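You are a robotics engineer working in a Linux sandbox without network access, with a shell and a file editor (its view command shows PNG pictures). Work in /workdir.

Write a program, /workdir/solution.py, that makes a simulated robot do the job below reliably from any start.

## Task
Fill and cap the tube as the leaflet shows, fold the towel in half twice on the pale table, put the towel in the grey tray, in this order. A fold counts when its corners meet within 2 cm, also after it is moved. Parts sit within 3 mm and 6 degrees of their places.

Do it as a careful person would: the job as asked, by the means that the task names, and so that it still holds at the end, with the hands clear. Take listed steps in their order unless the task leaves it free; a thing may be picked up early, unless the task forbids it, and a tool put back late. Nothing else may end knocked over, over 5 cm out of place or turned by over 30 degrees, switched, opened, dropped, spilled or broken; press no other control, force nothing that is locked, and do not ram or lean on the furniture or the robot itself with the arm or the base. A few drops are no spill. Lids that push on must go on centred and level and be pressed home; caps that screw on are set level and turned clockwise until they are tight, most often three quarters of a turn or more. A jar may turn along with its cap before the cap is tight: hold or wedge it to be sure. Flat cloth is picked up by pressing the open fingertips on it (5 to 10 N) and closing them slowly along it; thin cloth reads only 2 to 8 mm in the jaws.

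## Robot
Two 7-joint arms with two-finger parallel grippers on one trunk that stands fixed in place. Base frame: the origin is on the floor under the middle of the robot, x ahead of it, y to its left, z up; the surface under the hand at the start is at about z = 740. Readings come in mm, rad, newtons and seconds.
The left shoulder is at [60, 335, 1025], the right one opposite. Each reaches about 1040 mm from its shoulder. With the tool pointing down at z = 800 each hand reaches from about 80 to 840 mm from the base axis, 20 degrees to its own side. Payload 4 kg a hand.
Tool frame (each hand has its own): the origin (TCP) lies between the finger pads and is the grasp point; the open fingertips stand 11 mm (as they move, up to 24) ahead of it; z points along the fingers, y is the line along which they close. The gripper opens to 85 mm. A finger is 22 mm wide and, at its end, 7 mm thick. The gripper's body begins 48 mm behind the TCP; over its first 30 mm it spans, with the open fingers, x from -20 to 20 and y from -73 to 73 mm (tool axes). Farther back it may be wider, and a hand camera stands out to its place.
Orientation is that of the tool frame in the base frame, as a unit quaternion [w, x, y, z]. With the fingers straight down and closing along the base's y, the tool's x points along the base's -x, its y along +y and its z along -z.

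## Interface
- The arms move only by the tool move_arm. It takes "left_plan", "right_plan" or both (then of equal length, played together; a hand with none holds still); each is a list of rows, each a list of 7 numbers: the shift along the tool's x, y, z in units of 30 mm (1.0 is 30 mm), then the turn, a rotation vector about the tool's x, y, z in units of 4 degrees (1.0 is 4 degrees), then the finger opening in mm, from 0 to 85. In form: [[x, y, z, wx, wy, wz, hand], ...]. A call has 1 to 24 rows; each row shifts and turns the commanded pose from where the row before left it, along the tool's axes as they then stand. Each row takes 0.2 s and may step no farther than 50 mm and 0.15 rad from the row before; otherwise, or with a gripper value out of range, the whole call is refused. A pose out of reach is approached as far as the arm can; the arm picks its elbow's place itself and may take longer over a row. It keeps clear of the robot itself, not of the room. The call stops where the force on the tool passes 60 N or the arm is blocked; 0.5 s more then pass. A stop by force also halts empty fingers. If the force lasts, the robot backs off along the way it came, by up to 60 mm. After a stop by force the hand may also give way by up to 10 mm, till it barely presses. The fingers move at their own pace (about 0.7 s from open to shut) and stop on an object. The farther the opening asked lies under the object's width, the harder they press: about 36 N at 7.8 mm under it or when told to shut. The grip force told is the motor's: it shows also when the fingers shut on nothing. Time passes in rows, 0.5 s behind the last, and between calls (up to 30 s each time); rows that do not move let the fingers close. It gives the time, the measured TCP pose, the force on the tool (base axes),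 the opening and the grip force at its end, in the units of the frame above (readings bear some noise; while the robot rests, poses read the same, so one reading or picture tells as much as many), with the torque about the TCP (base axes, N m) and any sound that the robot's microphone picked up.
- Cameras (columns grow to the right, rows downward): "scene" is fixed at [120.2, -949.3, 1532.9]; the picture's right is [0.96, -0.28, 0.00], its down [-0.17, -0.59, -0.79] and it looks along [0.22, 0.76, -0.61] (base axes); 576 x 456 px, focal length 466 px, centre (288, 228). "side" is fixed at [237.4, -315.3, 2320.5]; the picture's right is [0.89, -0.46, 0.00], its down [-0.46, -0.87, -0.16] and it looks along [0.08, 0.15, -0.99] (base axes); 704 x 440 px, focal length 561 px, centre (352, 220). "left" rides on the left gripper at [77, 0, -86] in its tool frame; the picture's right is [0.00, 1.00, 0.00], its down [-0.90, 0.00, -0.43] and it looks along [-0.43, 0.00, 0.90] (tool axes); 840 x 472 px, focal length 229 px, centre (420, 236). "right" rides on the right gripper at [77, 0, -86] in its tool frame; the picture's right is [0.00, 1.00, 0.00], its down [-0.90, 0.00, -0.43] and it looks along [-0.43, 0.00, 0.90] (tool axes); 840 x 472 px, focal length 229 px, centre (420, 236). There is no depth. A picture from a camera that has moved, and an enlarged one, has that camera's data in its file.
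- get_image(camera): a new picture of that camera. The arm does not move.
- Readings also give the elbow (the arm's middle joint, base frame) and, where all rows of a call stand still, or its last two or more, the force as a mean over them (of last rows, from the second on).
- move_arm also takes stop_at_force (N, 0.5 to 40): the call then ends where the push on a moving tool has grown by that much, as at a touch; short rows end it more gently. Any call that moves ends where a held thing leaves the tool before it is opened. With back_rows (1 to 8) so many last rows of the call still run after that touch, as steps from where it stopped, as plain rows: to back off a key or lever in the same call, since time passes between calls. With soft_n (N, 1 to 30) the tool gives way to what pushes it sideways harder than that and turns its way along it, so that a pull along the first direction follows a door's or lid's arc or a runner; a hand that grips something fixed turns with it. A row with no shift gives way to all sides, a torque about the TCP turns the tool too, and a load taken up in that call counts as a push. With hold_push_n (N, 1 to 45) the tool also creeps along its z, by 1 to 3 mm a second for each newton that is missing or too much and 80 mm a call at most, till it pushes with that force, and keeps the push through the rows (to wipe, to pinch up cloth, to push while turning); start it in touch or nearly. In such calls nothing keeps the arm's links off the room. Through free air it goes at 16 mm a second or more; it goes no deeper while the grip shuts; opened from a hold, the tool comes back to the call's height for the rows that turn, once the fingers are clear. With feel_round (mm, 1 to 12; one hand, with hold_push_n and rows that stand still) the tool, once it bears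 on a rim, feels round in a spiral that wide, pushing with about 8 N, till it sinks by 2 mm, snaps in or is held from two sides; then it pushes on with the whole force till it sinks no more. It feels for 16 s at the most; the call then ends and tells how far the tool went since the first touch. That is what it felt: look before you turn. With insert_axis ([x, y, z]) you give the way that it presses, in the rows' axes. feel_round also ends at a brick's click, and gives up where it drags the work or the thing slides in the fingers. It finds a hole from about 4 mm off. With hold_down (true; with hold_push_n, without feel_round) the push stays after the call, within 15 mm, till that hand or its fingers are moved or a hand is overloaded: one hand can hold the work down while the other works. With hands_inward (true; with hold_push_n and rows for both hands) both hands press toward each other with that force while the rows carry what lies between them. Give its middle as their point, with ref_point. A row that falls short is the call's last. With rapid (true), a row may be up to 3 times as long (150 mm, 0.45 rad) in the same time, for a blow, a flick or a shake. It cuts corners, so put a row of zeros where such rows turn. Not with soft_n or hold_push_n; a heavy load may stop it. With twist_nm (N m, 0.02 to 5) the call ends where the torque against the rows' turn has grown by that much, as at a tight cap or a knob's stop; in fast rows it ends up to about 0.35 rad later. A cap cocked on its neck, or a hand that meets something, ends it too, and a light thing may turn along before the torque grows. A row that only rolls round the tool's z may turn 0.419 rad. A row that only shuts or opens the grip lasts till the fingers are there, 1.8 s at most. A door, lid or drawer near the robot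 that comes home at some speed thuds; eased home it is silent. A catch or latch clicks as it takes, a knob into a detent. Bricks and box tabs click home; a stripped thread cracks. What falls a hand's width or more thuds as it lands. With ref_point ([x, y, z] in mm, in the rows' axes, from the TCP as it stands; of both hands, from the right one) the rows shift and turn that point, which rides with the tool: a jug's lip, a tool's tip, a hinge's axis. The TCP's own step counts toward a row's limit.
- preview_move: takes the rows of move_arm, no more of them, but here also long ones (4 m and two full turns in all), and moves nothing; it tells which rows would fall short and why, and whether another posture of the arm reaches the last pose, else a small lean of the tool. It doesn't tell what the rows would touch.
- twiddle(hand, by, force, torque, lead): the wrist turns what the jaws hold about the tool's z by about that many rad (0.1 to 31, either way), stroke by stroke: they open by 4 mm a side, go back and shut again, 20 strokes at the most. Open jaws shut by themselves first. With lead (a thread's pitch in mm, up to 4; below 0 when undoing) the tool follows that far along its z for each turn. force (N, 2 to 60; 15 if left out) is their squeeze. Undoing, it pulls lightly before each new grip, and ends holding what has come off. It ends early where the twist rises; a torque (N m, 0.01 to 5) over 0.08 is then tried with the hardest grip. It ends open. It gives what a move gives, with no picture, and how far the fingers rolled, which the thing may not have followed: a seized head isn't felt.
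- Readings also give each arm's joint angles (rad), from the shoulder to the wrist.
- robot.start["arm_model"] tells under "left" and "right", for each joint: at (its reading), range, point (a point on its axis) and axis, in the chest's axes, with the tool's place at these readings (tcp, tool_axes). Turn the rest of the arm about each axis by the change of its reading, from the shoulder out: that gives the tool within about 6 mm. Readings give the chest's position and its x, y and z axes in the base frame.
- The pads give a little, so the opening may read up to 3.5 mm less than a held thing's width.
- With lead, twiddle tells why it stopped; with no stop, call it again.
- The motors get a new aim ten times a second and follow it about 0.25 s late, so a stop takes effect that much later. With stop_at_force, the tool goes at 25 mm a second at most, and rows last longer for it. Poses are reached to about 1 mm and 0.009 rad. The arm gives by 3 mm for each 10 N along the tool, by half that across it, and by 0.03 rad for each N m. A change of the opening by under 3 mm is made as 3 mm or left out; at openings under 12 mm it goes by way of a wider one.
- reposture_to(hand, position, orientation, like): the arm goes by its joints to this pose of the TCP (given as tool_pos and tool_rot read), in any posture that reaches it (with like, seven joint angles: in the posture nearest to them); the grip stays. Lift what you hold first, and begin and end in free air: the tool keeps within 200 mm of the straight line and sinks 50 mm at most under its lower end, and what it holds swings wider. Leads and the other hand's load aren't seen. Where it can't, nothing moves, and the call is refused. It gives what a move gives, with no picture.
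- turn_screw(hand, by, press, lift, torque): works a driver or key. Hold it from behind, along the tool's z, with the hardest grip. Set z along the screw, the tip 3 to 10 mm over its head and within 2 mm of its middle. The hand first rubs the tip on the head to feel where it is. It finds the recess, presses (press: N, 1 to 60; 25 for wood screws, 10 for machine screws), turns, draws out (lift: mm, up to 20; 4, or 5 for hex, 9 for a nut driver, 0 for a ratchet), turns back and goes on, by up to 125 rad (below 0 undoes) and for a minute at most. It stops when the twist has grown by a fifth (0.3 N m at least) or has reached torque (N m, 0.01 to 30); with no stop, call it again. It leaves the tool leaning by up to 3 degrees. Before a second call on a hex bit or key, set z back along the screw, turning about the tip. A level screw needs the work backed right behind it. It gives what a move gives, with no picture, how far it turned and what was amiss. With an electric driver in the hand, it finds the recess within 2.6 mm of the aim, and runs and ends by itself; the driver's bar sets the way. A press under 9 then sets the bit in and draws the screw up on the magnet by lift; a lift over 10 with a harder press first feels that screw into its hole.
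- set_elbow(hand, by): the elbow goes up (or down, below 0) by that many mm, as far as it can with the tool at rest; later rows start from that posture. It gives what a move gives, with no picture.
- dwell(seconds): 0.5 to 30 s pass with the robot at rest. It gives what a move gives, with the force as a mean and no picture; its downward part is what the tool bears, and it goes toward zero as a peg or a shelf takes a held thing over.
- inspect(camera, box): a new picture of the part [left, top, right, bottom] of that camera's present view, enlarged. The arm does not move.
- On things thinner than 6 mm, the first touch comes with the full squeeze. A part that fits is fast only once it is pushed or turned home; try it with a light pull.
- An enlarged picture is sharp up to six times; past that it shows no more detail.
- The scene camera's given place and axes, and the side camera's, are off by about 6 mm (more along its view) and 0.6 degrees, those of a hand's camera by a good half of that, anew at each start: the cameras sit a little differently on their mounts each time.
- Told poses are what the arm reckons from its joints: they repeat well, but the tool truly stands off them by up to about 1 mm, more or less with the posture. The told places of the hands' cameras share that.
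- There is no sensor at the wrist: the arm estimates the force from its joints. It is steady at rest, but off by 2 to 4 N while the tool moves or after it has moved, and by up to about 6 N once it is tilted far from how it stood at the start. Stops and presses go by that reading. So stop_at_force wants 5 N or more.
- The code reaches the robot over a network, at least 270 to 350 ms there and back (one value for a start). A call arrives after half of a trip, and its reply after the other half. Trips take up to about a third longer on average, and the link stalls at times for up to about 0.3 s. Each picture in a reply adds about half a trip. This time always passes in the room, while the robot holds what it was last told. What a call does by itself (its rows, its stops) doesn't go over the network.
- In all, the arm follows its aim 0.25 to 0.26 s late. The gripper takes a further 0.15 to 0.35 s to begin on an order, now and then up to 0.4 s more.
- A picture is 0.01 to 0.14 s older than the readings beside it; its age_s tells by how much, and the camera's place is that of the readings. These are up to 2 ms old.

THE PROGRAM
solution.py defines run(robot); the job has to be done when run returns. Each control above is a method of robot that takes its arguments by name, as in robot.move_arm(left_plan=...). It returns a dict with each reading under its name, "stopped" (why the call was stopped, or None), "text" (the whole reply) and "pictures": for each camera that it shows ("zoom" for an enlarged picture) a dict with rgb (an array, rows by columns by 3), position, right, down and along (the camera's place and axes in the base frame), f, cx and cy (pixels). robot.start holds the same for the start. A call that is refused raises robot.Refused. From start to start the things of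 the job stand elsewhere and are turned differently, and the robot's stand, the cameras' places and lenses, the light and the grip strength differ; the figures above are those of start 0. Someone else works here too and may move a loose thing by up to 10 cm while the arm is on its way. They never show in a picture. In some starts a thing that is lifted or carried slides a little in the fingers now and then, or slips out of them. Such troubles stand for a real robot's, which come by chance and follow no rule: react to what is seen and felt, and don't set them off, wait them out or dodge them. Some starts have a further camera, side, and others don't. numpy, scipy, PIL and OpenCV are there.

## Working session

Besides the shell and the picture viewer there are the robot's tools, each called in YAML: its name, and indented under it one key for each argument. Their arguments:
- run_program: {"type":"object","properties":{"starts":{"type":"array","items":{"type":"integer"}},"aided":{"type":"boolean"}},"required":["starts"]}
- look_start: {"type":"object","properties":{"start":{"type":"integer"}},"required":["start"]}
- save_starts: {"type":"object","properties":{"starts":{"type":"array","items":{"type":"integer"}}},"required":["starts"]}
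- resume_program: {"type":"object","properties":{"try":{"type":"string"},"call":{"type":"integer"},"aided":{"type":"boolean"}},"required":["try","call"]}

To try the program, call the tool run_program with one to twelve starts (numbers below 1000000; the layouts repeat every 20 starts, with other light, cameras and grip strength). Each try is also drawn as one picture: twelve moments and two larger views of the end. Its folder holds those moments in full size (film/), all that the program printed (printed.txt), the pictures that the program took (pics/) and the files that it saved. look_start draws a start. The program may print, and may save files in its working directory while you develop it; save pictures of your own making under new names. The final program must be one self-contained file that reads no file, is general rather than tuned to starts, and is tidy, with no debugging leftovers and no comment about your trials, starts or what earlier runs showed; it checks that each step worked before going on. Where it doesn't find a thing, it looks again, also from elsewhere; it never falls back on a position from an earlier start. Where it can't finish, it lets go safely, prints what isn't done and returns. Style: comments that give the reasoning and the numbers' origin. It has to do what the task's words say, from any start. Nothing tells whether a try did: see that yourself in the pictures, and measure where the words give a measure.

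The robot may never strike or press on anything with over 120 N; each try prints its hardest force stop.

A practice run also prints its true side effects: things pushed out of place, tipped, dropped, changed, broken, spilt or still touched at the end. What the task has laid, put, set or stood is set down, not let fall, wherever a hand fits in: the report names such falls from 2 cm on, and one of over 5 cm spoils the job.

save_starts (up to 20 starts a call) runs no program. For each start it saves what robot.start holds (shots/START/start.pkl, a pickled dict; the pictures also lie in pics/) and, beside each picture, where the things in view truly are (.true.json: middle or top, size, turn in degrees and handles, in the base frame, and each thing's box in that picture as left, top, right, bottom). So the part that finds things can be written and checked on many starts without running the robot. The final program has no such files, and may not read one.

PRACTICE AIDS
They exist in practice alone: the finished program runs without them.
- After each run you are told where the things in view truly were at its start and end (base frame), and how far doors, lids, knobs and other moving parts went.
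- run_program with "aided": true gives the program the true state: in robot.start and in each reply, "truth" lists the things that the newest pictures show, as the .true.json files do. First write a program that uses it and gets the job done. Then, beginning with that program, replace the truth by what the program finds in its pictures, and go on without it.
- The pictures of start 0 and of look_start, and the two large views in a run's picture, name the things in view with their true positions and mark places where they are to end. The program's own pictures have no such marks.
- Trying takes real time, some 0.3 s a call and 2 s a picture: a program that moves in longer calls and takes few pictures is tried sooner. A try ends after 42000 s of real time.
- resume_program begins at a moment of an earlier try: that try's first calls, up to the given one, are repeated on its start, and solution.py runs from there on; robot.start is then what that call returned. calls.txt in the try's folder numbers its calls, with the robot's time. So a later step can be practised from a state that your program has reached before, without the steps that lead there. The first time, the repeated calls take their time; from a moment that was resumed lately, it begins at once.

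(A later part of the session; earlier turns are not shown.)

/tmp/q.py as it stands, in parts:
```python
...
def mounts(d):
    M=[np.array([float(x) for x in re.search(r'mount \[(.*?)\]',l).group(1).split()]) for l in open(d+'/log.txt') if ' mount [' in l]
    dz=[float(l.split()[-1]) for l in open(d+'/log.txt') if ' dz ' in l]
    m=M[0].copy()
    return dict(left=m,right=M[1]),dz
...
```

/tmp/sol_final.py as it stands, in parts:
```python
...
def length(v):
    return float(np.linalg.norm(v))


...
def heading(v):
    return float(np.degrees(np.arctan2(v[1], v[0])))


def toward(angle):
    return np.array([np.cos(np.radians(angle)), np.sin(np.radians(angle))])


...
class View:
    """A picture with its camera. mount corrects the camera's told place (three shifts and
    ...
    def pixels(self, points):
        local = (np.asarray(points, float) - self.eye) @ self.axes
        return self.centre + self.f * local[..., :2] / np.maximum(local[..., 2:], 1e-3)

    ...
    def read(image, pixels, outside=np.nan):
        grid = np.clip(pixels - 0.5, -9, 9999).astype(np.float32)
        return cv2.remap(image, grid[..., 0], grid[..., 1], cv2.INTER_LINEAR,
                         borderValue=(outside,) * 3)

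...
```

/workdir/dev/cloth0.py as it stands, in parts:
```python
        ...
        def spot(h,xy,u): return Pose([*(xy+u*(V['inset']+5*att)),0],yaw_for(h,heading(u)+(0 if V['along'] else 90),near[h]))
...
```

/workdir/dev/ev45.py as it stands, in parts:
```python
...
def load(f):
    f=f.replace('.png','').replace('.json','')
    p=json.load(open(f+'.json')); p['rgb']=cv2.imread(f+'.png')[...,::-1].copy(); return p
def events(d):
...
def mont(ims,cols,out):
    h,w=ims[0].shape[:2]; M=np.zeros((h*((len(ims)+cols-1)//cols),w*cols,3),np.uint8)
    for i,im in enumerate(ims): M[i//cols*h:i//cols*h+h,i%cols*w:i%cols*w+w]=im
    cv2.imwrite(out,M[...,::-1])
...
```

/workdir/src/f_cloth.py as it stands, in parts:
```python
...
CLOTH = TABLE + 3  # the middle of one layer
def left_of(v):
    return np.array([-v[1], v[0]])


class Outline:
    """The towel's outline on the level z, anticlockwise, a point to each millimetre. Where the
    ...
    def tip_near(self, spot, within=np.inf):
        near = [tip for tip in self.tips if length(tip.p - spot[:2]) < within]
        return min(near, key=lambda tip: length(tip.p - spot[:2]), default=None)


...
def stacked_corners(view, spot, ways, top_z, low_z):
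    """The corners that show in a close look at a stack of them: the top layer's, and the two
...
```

View /tmp/m1.png

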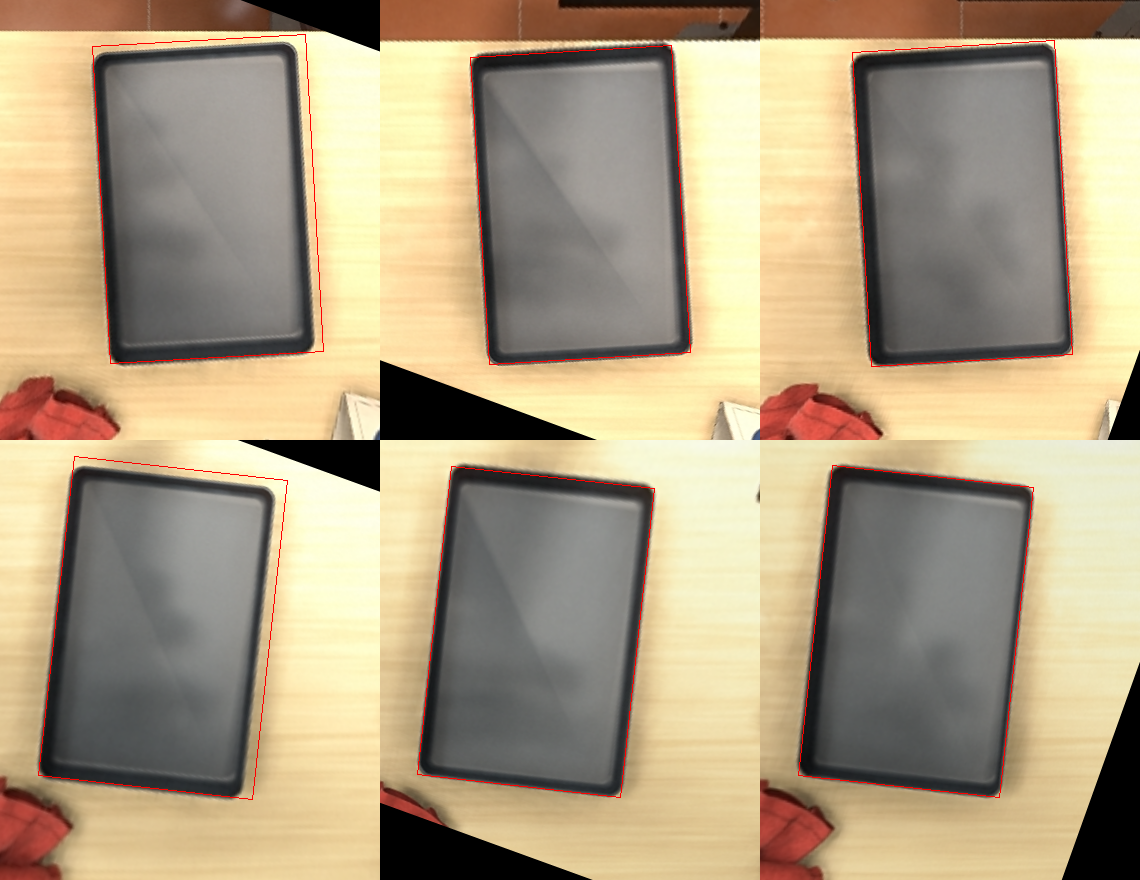

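View /tmp/m2.png

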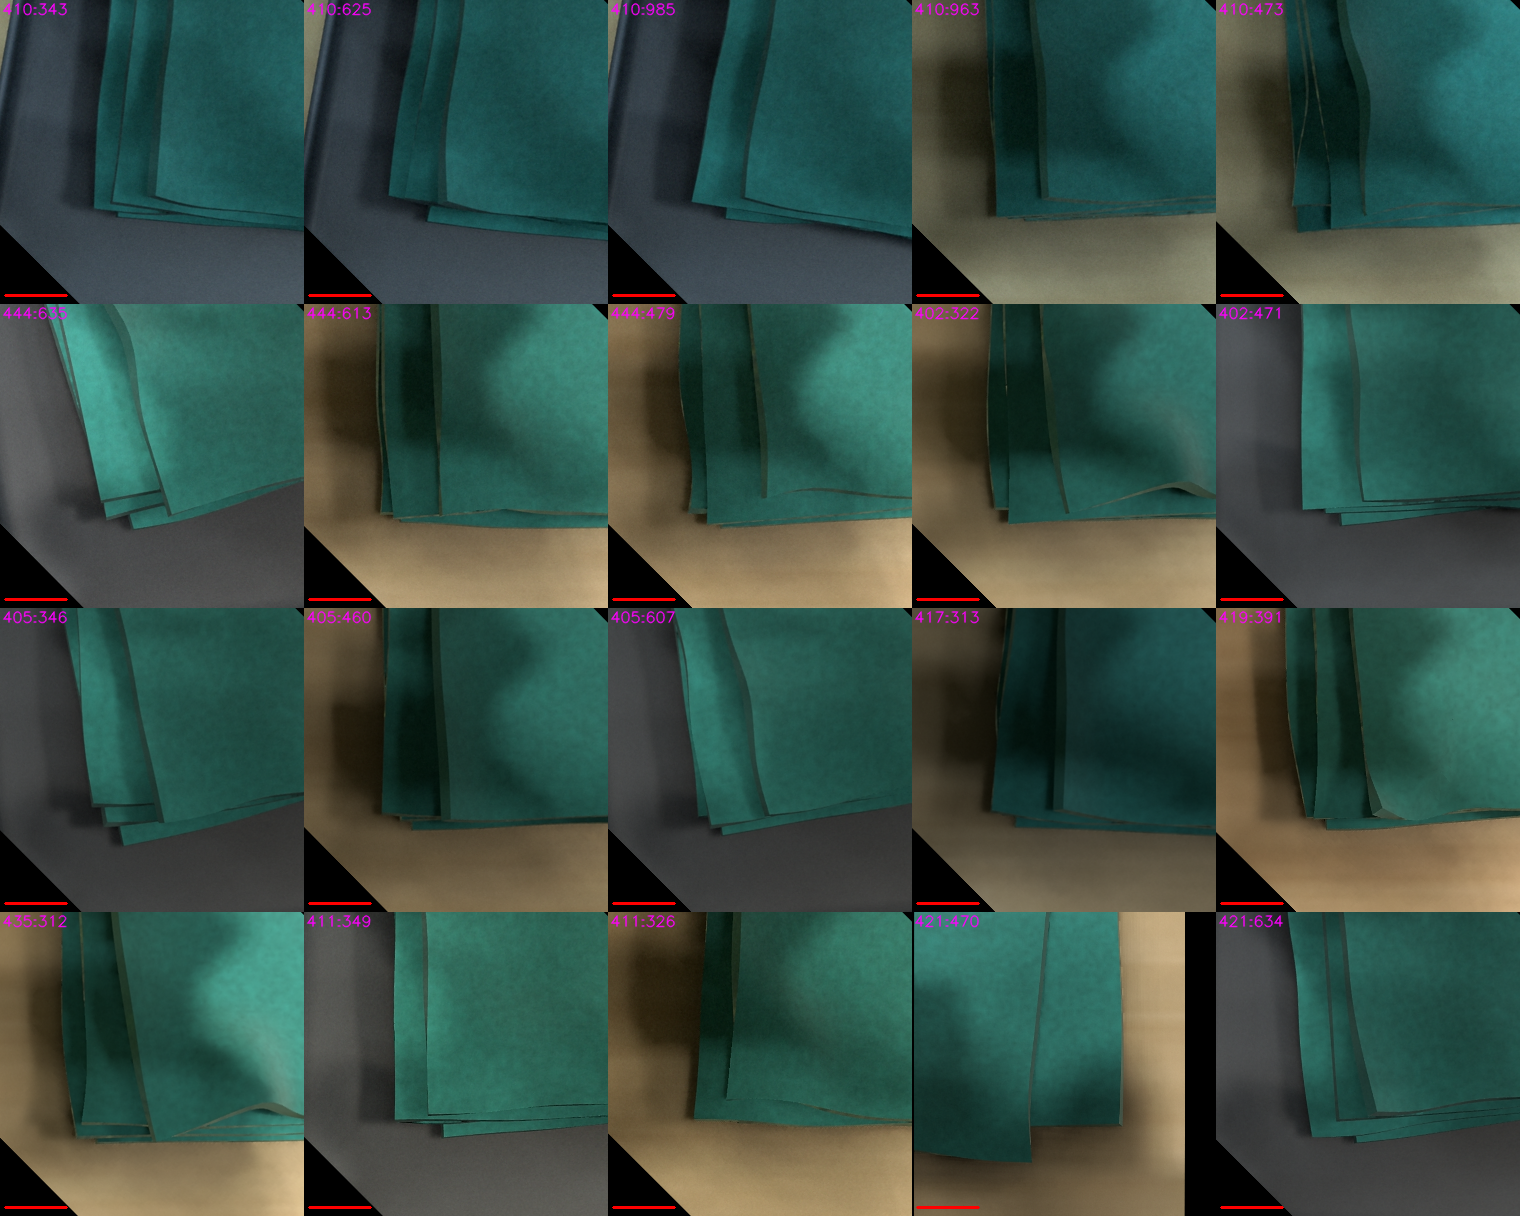

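```bash
cd /workdir && cat > /tmp/d.py <<'E'
import sys; sys.path.insert(0,'/workdir/dev')
from ev45 import *
np.set_printoptions(suppress=True,precision=1,linewidth=200)
M=pickle.load(open('/tmp/mounts.pkl','rb'))
out=[]
for d in sorted(glob.glob('runs/049_start*')+glob.glob('runs/045_start*')):
    if d not in M: continue
    ev=events(d)
    for i,e in enumerate(ev):
        if e['kind']!='Z': continue
        prev=[x for x in ev[:i] if 'j' in x][-1]
        j=prev['j']; yaw=heading(-np.array(j['along'][:2]))  # tool x heading
        eye=np.array(j['position'])
        out.append((d,e['f'],prev['f'],e['t'],yaw,eye))
pickle.dump(out,open('/tmp/zs.pkl','wb'))
print(len(out)); print([ (round(o[4]),o[5].round()) for o in out[:6]])
E
python /tmp/d.py; ls /tmp/*.py; cat /tmp/sc.py | head -40
```

```text
108
[(-89, array([ 304., -243.,  946.])), (135, array([296.,  72., 945.])), (135, array([ 286., -397.,  947.])), (-89, array([ 292., -306.,  946.])), (134, array([280.,  -2., 948.])), (135, array([ 289., -411.,  947.]))]
/tmp/a.py
/tmp/b.py
/tmp/bd.py
/tmp/before.py
/tmp/c.py
/tmp/cand.py
/tmp/chk.py
/tmp/cr.py
/tmp/d.py
/tmp/e.py
/tmp/f2.py
/tmp/h.py
/tmp/h2.py
/tmp/h3.py
/tmp/init.py
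/tmp/lf.py
/tmp/mc.py
/tmp/q.py
/tmp/q2.py
/tmp/sc.py
/tmp/sol_final.py
/tmp/sol_x38.py
/tmp/t.py
/tmp/t2.py
/tmp/tr2.py
/tmp/z.py
/tmp/z2.py
/tmp/z3.py
import sys; sys.path.insert(0,'/workdir/dev')
from ev45 import *
import solution_v045 as OLD, solution as NEW
cases=[]
for f in sorted(glob.glob('runs/04[34]_start*/*_rightz.pkl')):
    p=pickle.load(open(f,'rb')); p['rgb']=cv2.imread(f[:-4]+'.png')[...,::-1].copy()
    T=[t for t in p['truth'] if t['name']=='towel']
    cases.append((f[5:8]+':'+f.split('start')[1][:-11],p,np.array(T[0]['own_corners'],float) if T else None))
for d in sorted(glob.glob('runs/045_start*')):
    for e in events(d):
        if e['kind']=='Z': cases.append((d[-3:]+':'+os.path.basename(e['f'])[:3],load(e['f']),None))
ims=[]
for name,p,T in cases:
    v=View(p); eye=v.eye[:2]; fold1=v.axes[:,0]@[1,0,0]>0.8 or abs(v.axes[1,0])<0.3
    ways=np.array([[1.,0],[0,1. if fold1 else -1]]); spot=eye+25*ways.sum(0)
    low=CLOTH+(4 if spot[1]<-300 and not fold1 else 0); st=6 if fold1 else 21
    out=[]
    for M in(OLD,NEW):
        try: c=M.stacked_corners(M.View(p),spot,tuple(ways),low+st,low+st/4)
        except ValueError: c=np.array([spot,spot+30,spot])
        out.append(c)
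    g=[max(length(a-b) for a in c for b in c) for c in out]
    tr=''
    if T is not None:
        n=T[np.linalg.norm(T[:,:2]-spot,axis=1)<70][:,:2]
        if len(n): tr='%.0f'%max(length(a-b) for a in n for b in n)
    flag=abs(g[0]-g[1])>1.5
    print(name,'F1' if fold1 else 'F2','%.1f %.1f'%tuple(g),'true',tr,'*' if flag else '')
    if flag or len(sys.argv)>1:
        c=spot+10*ways.sum(0)
        x,y=np.meshgrid(np.arange(c[0]+42,c[0]-42,-.3)[:280],np.arange(c[1]+42,c[1]-42,-.3)[:280],indexing='ij')
        im=np.nan_to_num(v.read(np.float32(v.rgb),v.pixels(np.stack([x,y,np.full(x.shape,low+st)],-1)),0)).astype(np.uint8).copy()
        for cc,col,r in zip(out,((255,0,0),(255,255,0)),(6,3)):
            q=(c+42-cc[0])/.3; cv2.circle(im,(int(q[1]),int(q[0])),r,col,1)
        cv2.putText(im,name+' %.0f %.0f t%s'%(*g,tr),(2,14),0,0.45,(255,0,255),1,cv2.LINE_AA); ims.append(im)
mont(ims,6,'/tmp/m1.png')
```

```bash
cd /workdir && cat > /tmp/e2.py <<'E'
import sys; sys.path.insert(0,'/workdir/dev')
from ev45 import *
np.set_printoptions(suppress=True,precision=1,linewidth=200)
M=pickle.load(open('/tmp/mounts.pkl','rb')); Z=pickle.load(open('/tmp/zs.pkl','rb'))
last=None
for d,f,pf,t,yaw,eye in Z:
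    m=M[d].copy()
    if abs(m[2])>10: m*=0
    v=View(load(f),m); fold1=yaw<0
    o=Outline(View(load(pf),m),CLOTH+5,eye[:2]+25*np.array([1,1 if fold1 else -1]))
    ways=np.array([[1.,0],[0,1. if fold1 else -1]]); spot=eye[:2]+25*ways.sum(0)
    tip=o.tip_near(spot,30)
    if tip is not None and abs(tip.angle-90)<25:
        a=toward(heading(tip.inward)+(-45 if fold1 else 45)); ways=np.array([a,left_of(a)*(1 if fold1 else -1)])
    tray=spot[1]<-280 and not fold1
    low=CLOTH+(4 if tray else 0); st=6 if fold1 else 21
    try: c=stacked_corners(v,spot,tuple(ways),low+st,low+st/4)
    except ValueError: print('err'); continue
    g=max(length(a-b) for a in c for b in c); q=(c[0]-c[1:])@ways.T
    if fold1: print('\n'+d[-12:-9],d[-3:],'%4d'%t,end=' ')
    print('F1' if fold1 else 'TR' if tray else 'F2','%2.0f'%g,'(%3.0f %3.0f)(%3.0f %3.0f)'%tuple(q.ravel()),end='  | ')
E
python /tmp/e2.py
```

```text
045 300  548 F1 13 ( -3  12)( -4  13)  | F2 18 (  5  17)(  5  17)  | TR 16 (  1  16)( -0  16)  | 
045 303  425 F1 19 ( -1  18)( -1  18)  | F2 13 (  6   8)(  0  12)  | TR 14 (  0   1)( -7  12)  | 
045 304  413 F1 17 (  2  16)(  2  17)  | F2 13 ( -3   9)( -6  11)  | TR 23 ( -3   6)(-18  13)  | 
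045 306  414 F1 12 (  2  11)(  2  11)  | F2 21 ( -1  21)( -1  21)  | 
045 306  666 F1 19 (  5  18)(  4  19)  | F2 28 (  1  17)( -5  28)  | 
045 306  911 F1 15 ( -3  14)( -4  15)  | F2 32 ( -2  29)( -6  32)  | 
045 306 1187 F1 13 ( -3  12)( -3  12)  | F2 16 (  3   9)( -0  16)  | TR 16 (  6   7)( -3  16)  | 
045 309  578 F1 15 ( -3  14)( -3  14)  | F2  9 (  4   8)(  3   9)  | TR  9 (  4   9)(  3   9)  | 
045 312  494 F1 18 ( -5  17)( -5  17)  | F2 18 (  6   9)( -0  18)  | TR 19 (  5   5)( -0  19)  | 
045 312 1754 F1 19 ( -6  18)( -6  18)  | F2 13 (  9   6)(  7  11)  | TR 16 (  6  10)( -2  16)  | 
045 313  630 F1 11 (  1   1)( -3  11)  | F2 19 (  4  18)(  4  18)  | TR 22 (  0  22)( -0  22)  | 
045 313 1458 F1  1 ( -1  -0)( -1  -0)  | F2 17 (  5  16)(  4  17)  | TR 18 (  2  13)( -2  18)  | 
045 315  993 F1 20 ( -1  -1)(-12  15)  | 
045 315 1207 F1 20 ( -0  -1)( -9  17)  | 
045 316 1448 F1 19 ( -1  -1)( -8  16)  | F2 14 (  6  12)(  6  12)  | TR 15 (  6  13)(  6  14)  | 
045 318 1256 F1 16 (  2  16)(  1  16)  | F2 18 (  5  12)(  1  18)  | TR 17 (  7  10)(  1  17)  | 
049 402  431 F1 18 ( -1  18)( -2  18)  | F2 22 ( -1  16)( -8  21)  | 
049 402  685 F1 13 ( -0  13)( -0  13)  | F2 19 (  3   6)( -2  19)  | TR 17 (  5   4)( -1  17)  | 
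049 405  420 F1 10 (  4   9)(  3  10)  | F2 18 (  4  11)( -4  17)  | TR 16 (  3  10)( -5  15)  | 
049 405  708 F1 13 (  0  12)(  0  13)  | F2 21 (  1   9)( -5  20)  | 
049 405  959 F1 11 ( -1  11)( -2  11)  | F2 18 ( -1  17)( -2  18)  | TR 21 (  3  13)( -5  20)  | 
049 405 1263 F1 16 ( -4  16)( -4  16)  | F2 10 ( -2   6)( -7   8)  | TR 14 (  2  -0)( -7  10)  | 
049 407  468 F1 14 ( -2  14)( -3  14)  | F2 13 (  5  12)(  5  12)  | TR 13 (  6  11)(  6  11)  | 
049 410  429 F1 14 ( -2  14)( -3  14)  | F2 16 (  6  10)(  0  16)  | TR 52 ( -2  52)( -2  52)  | 
049 410  752 F1 16 ( -1  16)( -1  16)  | F2 20 (  3  20)(  2  20)  | 
049 410 1028 F1 20 ( -1  20)( -2  20)  | F2 14 (  1  11)( -2  14)  | TR 44 (  5  44)(  5  44)  | 
049 410 1386 F1 22 ( 13  17)( 13  17)  | 
049 410 1882 F1 14 ( -1  14)( -2  14)  | F2 15 (  3  14)(  3  15)  | TR 46 (  2  46)(  1  46)  | 
049 411  411 F1 14 ( -1  13)( -2  14)  | F2  8 ( -3   7)( -3   8)  | TR 18 (  5  -9)( -1   9)  | 
049 417  384 F1 13 ( -1  13)( -1  13)  | F2 21 (  5  12)( -0  21)  | 
049 417  611 F1 18 (  4  17)(  4  17)  | F2 16 (  4   7)( -4  15)  | 
049 417  911 F1 18 (  0  -1)( -6  16)  | F2 13 (  6  12)(  6  12)  | TR 15 (  2  11)( -4  14)  | 
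049 419  575 F1 16 (  3  15)(  2  16)  | F2 22 (  2  14)( -3  22)  | 
049 419  913 F1 17 (  2  16)(  2  17)  | F2 14 (  4   6)( -1  14)  | TR 17 ( -3   6)( -8  15)  | 
049 421  424 F1 18 (  4  17)(  4  18)  | F2 12 (  1   8)( -1  12)  | 
049 421  857 F1 33 ( -7  31)( -7  32)  | 
049 421 1082 F1 20 ( -1  -1)( -8  18)  | F2 19 (  8  10)(  3  18)  | TR 18 (  4  18)(  4  18)  | 
049 428  940 F1 12 (  3  11)(  3  12)  | 
049 428 1656 F1 16 (  5  15)(  4  16)  | 
049 428 2017 F1 18 ( -4  17)( -5  18)  | 
049 428 2443 F1 13 (  6  12)(  6  12)  | 
049 435  405 F1 16 (  4  16)(  4  16)  | F2 23 ( -4  22)( -5  22)  | 
049 435  739 F1 18 ( -3  16)( -4  17)  | F2  9 (  6   2)(  3   8)  | TR 15 (  5   1)( -3  13)  | 
049 444  427 F1 18 ( -4  16)( -4  17)  | 
049 444  773 F1 19 ( -4  18)( -5  19)  | F2 22 ( -2  14)( -8  20)  | 
049 444 1059 F1 13 ( -2  13)( -2  13)  | F2 18 ( -0  10)( -3  17)  | TR 19 (  0   9)( -7  18)  | 
```

```bash
cd /workdir && cat > /tmp/f.py <<'E'
import sys; sys.path.insert(0,'/workdir/dev')
from ev45 import *
np.set_printoptions(suppress=True,precision=2,linewidth=200)
Z=pickle.load(open('/tmp/zs.pkl','rb'))
for d,f,pf,t,yaw,eye in Z:
    if yaw<0 or eye[1]>-260: continue
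    v=View(load(f)); ways=np.array([[1.,0],[0,-1]]); spot=eye[:2]+25*ways.sum(0)
    cells=np.mgrid[-30:55:0.5,-30:55:0.5].transpose(1,2,0)
    T=v.read(v.teal,v.pixels(np.insert(spot+cells@ways,2,752,axis=-1)))
    print(d[-12:],int(t),'out',np.nanpercentile(T[:30,60:],[50,99]),np.nanpercentile(T[60:,:30],[50,99]),'in',np.nanpercentile(T[-80:,-80:],[1,50]))
ims=[]
for st,t0,t1 in ((417,680,742),(421,492,558)):
    for e in events(f'runs/049_start{st}'):
        if 'j' in e and t0<e['t']<t1 and e['kind']!='Z':
            p=load(e['f']); im=cv2.resize(p['rgb'],None,fx=.6,fy=.6,interpolation=cv2.INTER_AREA); cv2.putText(im,f"{st} {e['t']}",(2,14),0,0.5,(255,0,255),1); ims.append(im)
mont(ims,3,'/tmp/m1.png')
E
python /tmp/f.py; grep -n "class Pose" -A 48 src/a_geom.py; grep -n "def finger_reach" -A 6 src/*.py
```

```text
045_start300 673 out [0.01 0.03] [0.02 0.04] in [0.34 0.63]
045_start303 553 out [0.03 0.06] [0.04 0.08] in [0.3  0.66]
045_start304 534 out [-0.03  0.04] [-0.03 -0.01] in [0.53 0.6 ]
045_start306 1320 out [0.04 0.05] [0.05 0.06] in [0.39 0.68]
045_start309 704 out [0.01 0.03] [0.02 0.04] in [0.58 0.64]
045_start312 629 out [0.01 0.02] [0.04 0.1 ] in [0.43 0.66]
045_start312 1881 out [0.01 0.02] [0.04 0.1 ] in [0.49 0.67]
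045_start313 756 out [0.02 0.05] [0.07 0.08] in [0.4  0.65]
045_start313 1580 out [0.02 0.05] [0.07 0.09] in [0.44 0.65]
045_start316 1570 out [-0.17 -0.15] [-0.15 -0.13] in [0.22 0.48]
045_start318 1394 out [0.05 0.06] [0.06 0.14] in [0.5  0.72]
049_start402 814 out [0.03 0.05] [0.04 0.11] in [0.36 0.66]
049_start405 552 out [-0.01  0.02] [0.02 0.04] in [0.59 0.64]
049_start405 1093 out [-0.01  0.04] [0.02 0.05] in [0.57 0.64]
049_start405 1397 out [-0.01  0.01] [0.02 0.05] in [0.57 0.63]
049_start407 594 out [0.07 0.08] [0.07 0.08] in [0.71 0.76]
049_start410 561 out [0.14 0.17] [0.09 0.23] in [0.54 0.85]
049_start410 1169 out [0.14 0.17] [-0.18  0.22] in [0.47 0.89]
049_start410 2012 out [0.15 0.17] [-0.08  0.23] in [0.18 0.89]
049_start411 545 out [-0.06 -0.05] [-0.04 -0.02] in [0.49 0.57]
049_start417 1036 out [0.07 0.08] [0.08 0.1 ] in [0.74 0.8 ]
049_start419 1037 out [-0.09  0.59] [-0.08  0.03] in [-0.06  0.52]
049_start421 1221 out [-0.    0.02] [0.02 0.04] in [0.31 0.63]
049_start435 870 out [-0.01 -0.  ] [-0.    0.03] in [0.57 0.62]
049_start444 1193 out [0.01 0.1 ] [0.01 0.04] in [0.   0.64]
64:class Pose:
65-    """A tool pose. yaw turns the down-pointing hand about the vertical and is not wrapped,
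66-    as the wrist has end stops. lean is level, and tells where the fingers point and how far."""
67-
68-    def __init__(self, p, yaw, lean=(0, 0)):
69-        self.p, self.yaw, self.lean = np.array(p, float), float(yaw), np.array(lean, float)
70-
71-    @classmethod
72-    def of(cls, p, axes, near_yaw):
73-        lean = unit(axes[:2, 2]) * angle_between(axes[:, 2], -UP)
74-        yaw = heading(-(swing(axes[:, 2], -UP) @ axes)[:, 0])
75-        return cls(p, yaw + 360 * round((near_yaw - yaw) / 360), lean)
76-
77-    @cached_property
78-    def axes(self):
79-        return turn([self.lean[1], -self.lean[0], 0]) @ turn([0, 0, self.yaw]) @ DOWN
80-
81-    def but(self, p=None, z=None, by=(0, 0, 0), yaw=None, lean=None):
82-        q = self.p.copy()
83-        if p is not None:
84-            q[:len(p)] = p
85-        if z is not None:
86-            q[2] = z
87-        q[:len(by)] += by
88-        return Pose(q, self.yaw if yaw is None else yaw, self.lean if lean is None else lean)
89-
90-    def mix(self, other, t):
91-        return Pose(self.p + t * (other.p - self.p), self.yaw + t * (other.yaw - self.yaw),
92-                    self.lean + t * (other.lean - self.lean))
93-
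94-    def to_base(self, points):
95-        return self.p + np.asarray(points) @ self.axes.T
96-
97-    def to_tool(self, points):
98-        return (np.asarray(points) - self.p) @ self.axes
99-
100-
101-def finger_reach(opening):
102-    """How far the fingertips stand ahead of the TCP. They swing on 57 mm links, from the
103-    stated 11 mm when open to 24 mm when shut."""
104-    return 24 - 57 * (0.9956 - np.sqrt(1 - (opening / 114 - 0.094) ** 2))
105-
src/a_geom.py:101:def finger_reach(opening):
src/a_geom.py-102-    """How far the fingertips stand ahead of the TCP. They swing on 57 mm links, from the
src/a_geom.py-103-    stated 11 mm when open to 24 mm when shut."""
src/a_geom.py-104-    return 24 - 57 * (0.9956 - np.sqrt(1 - (opening / 114 - 0.094) ** 2))
src/a_geom.py-105-
```

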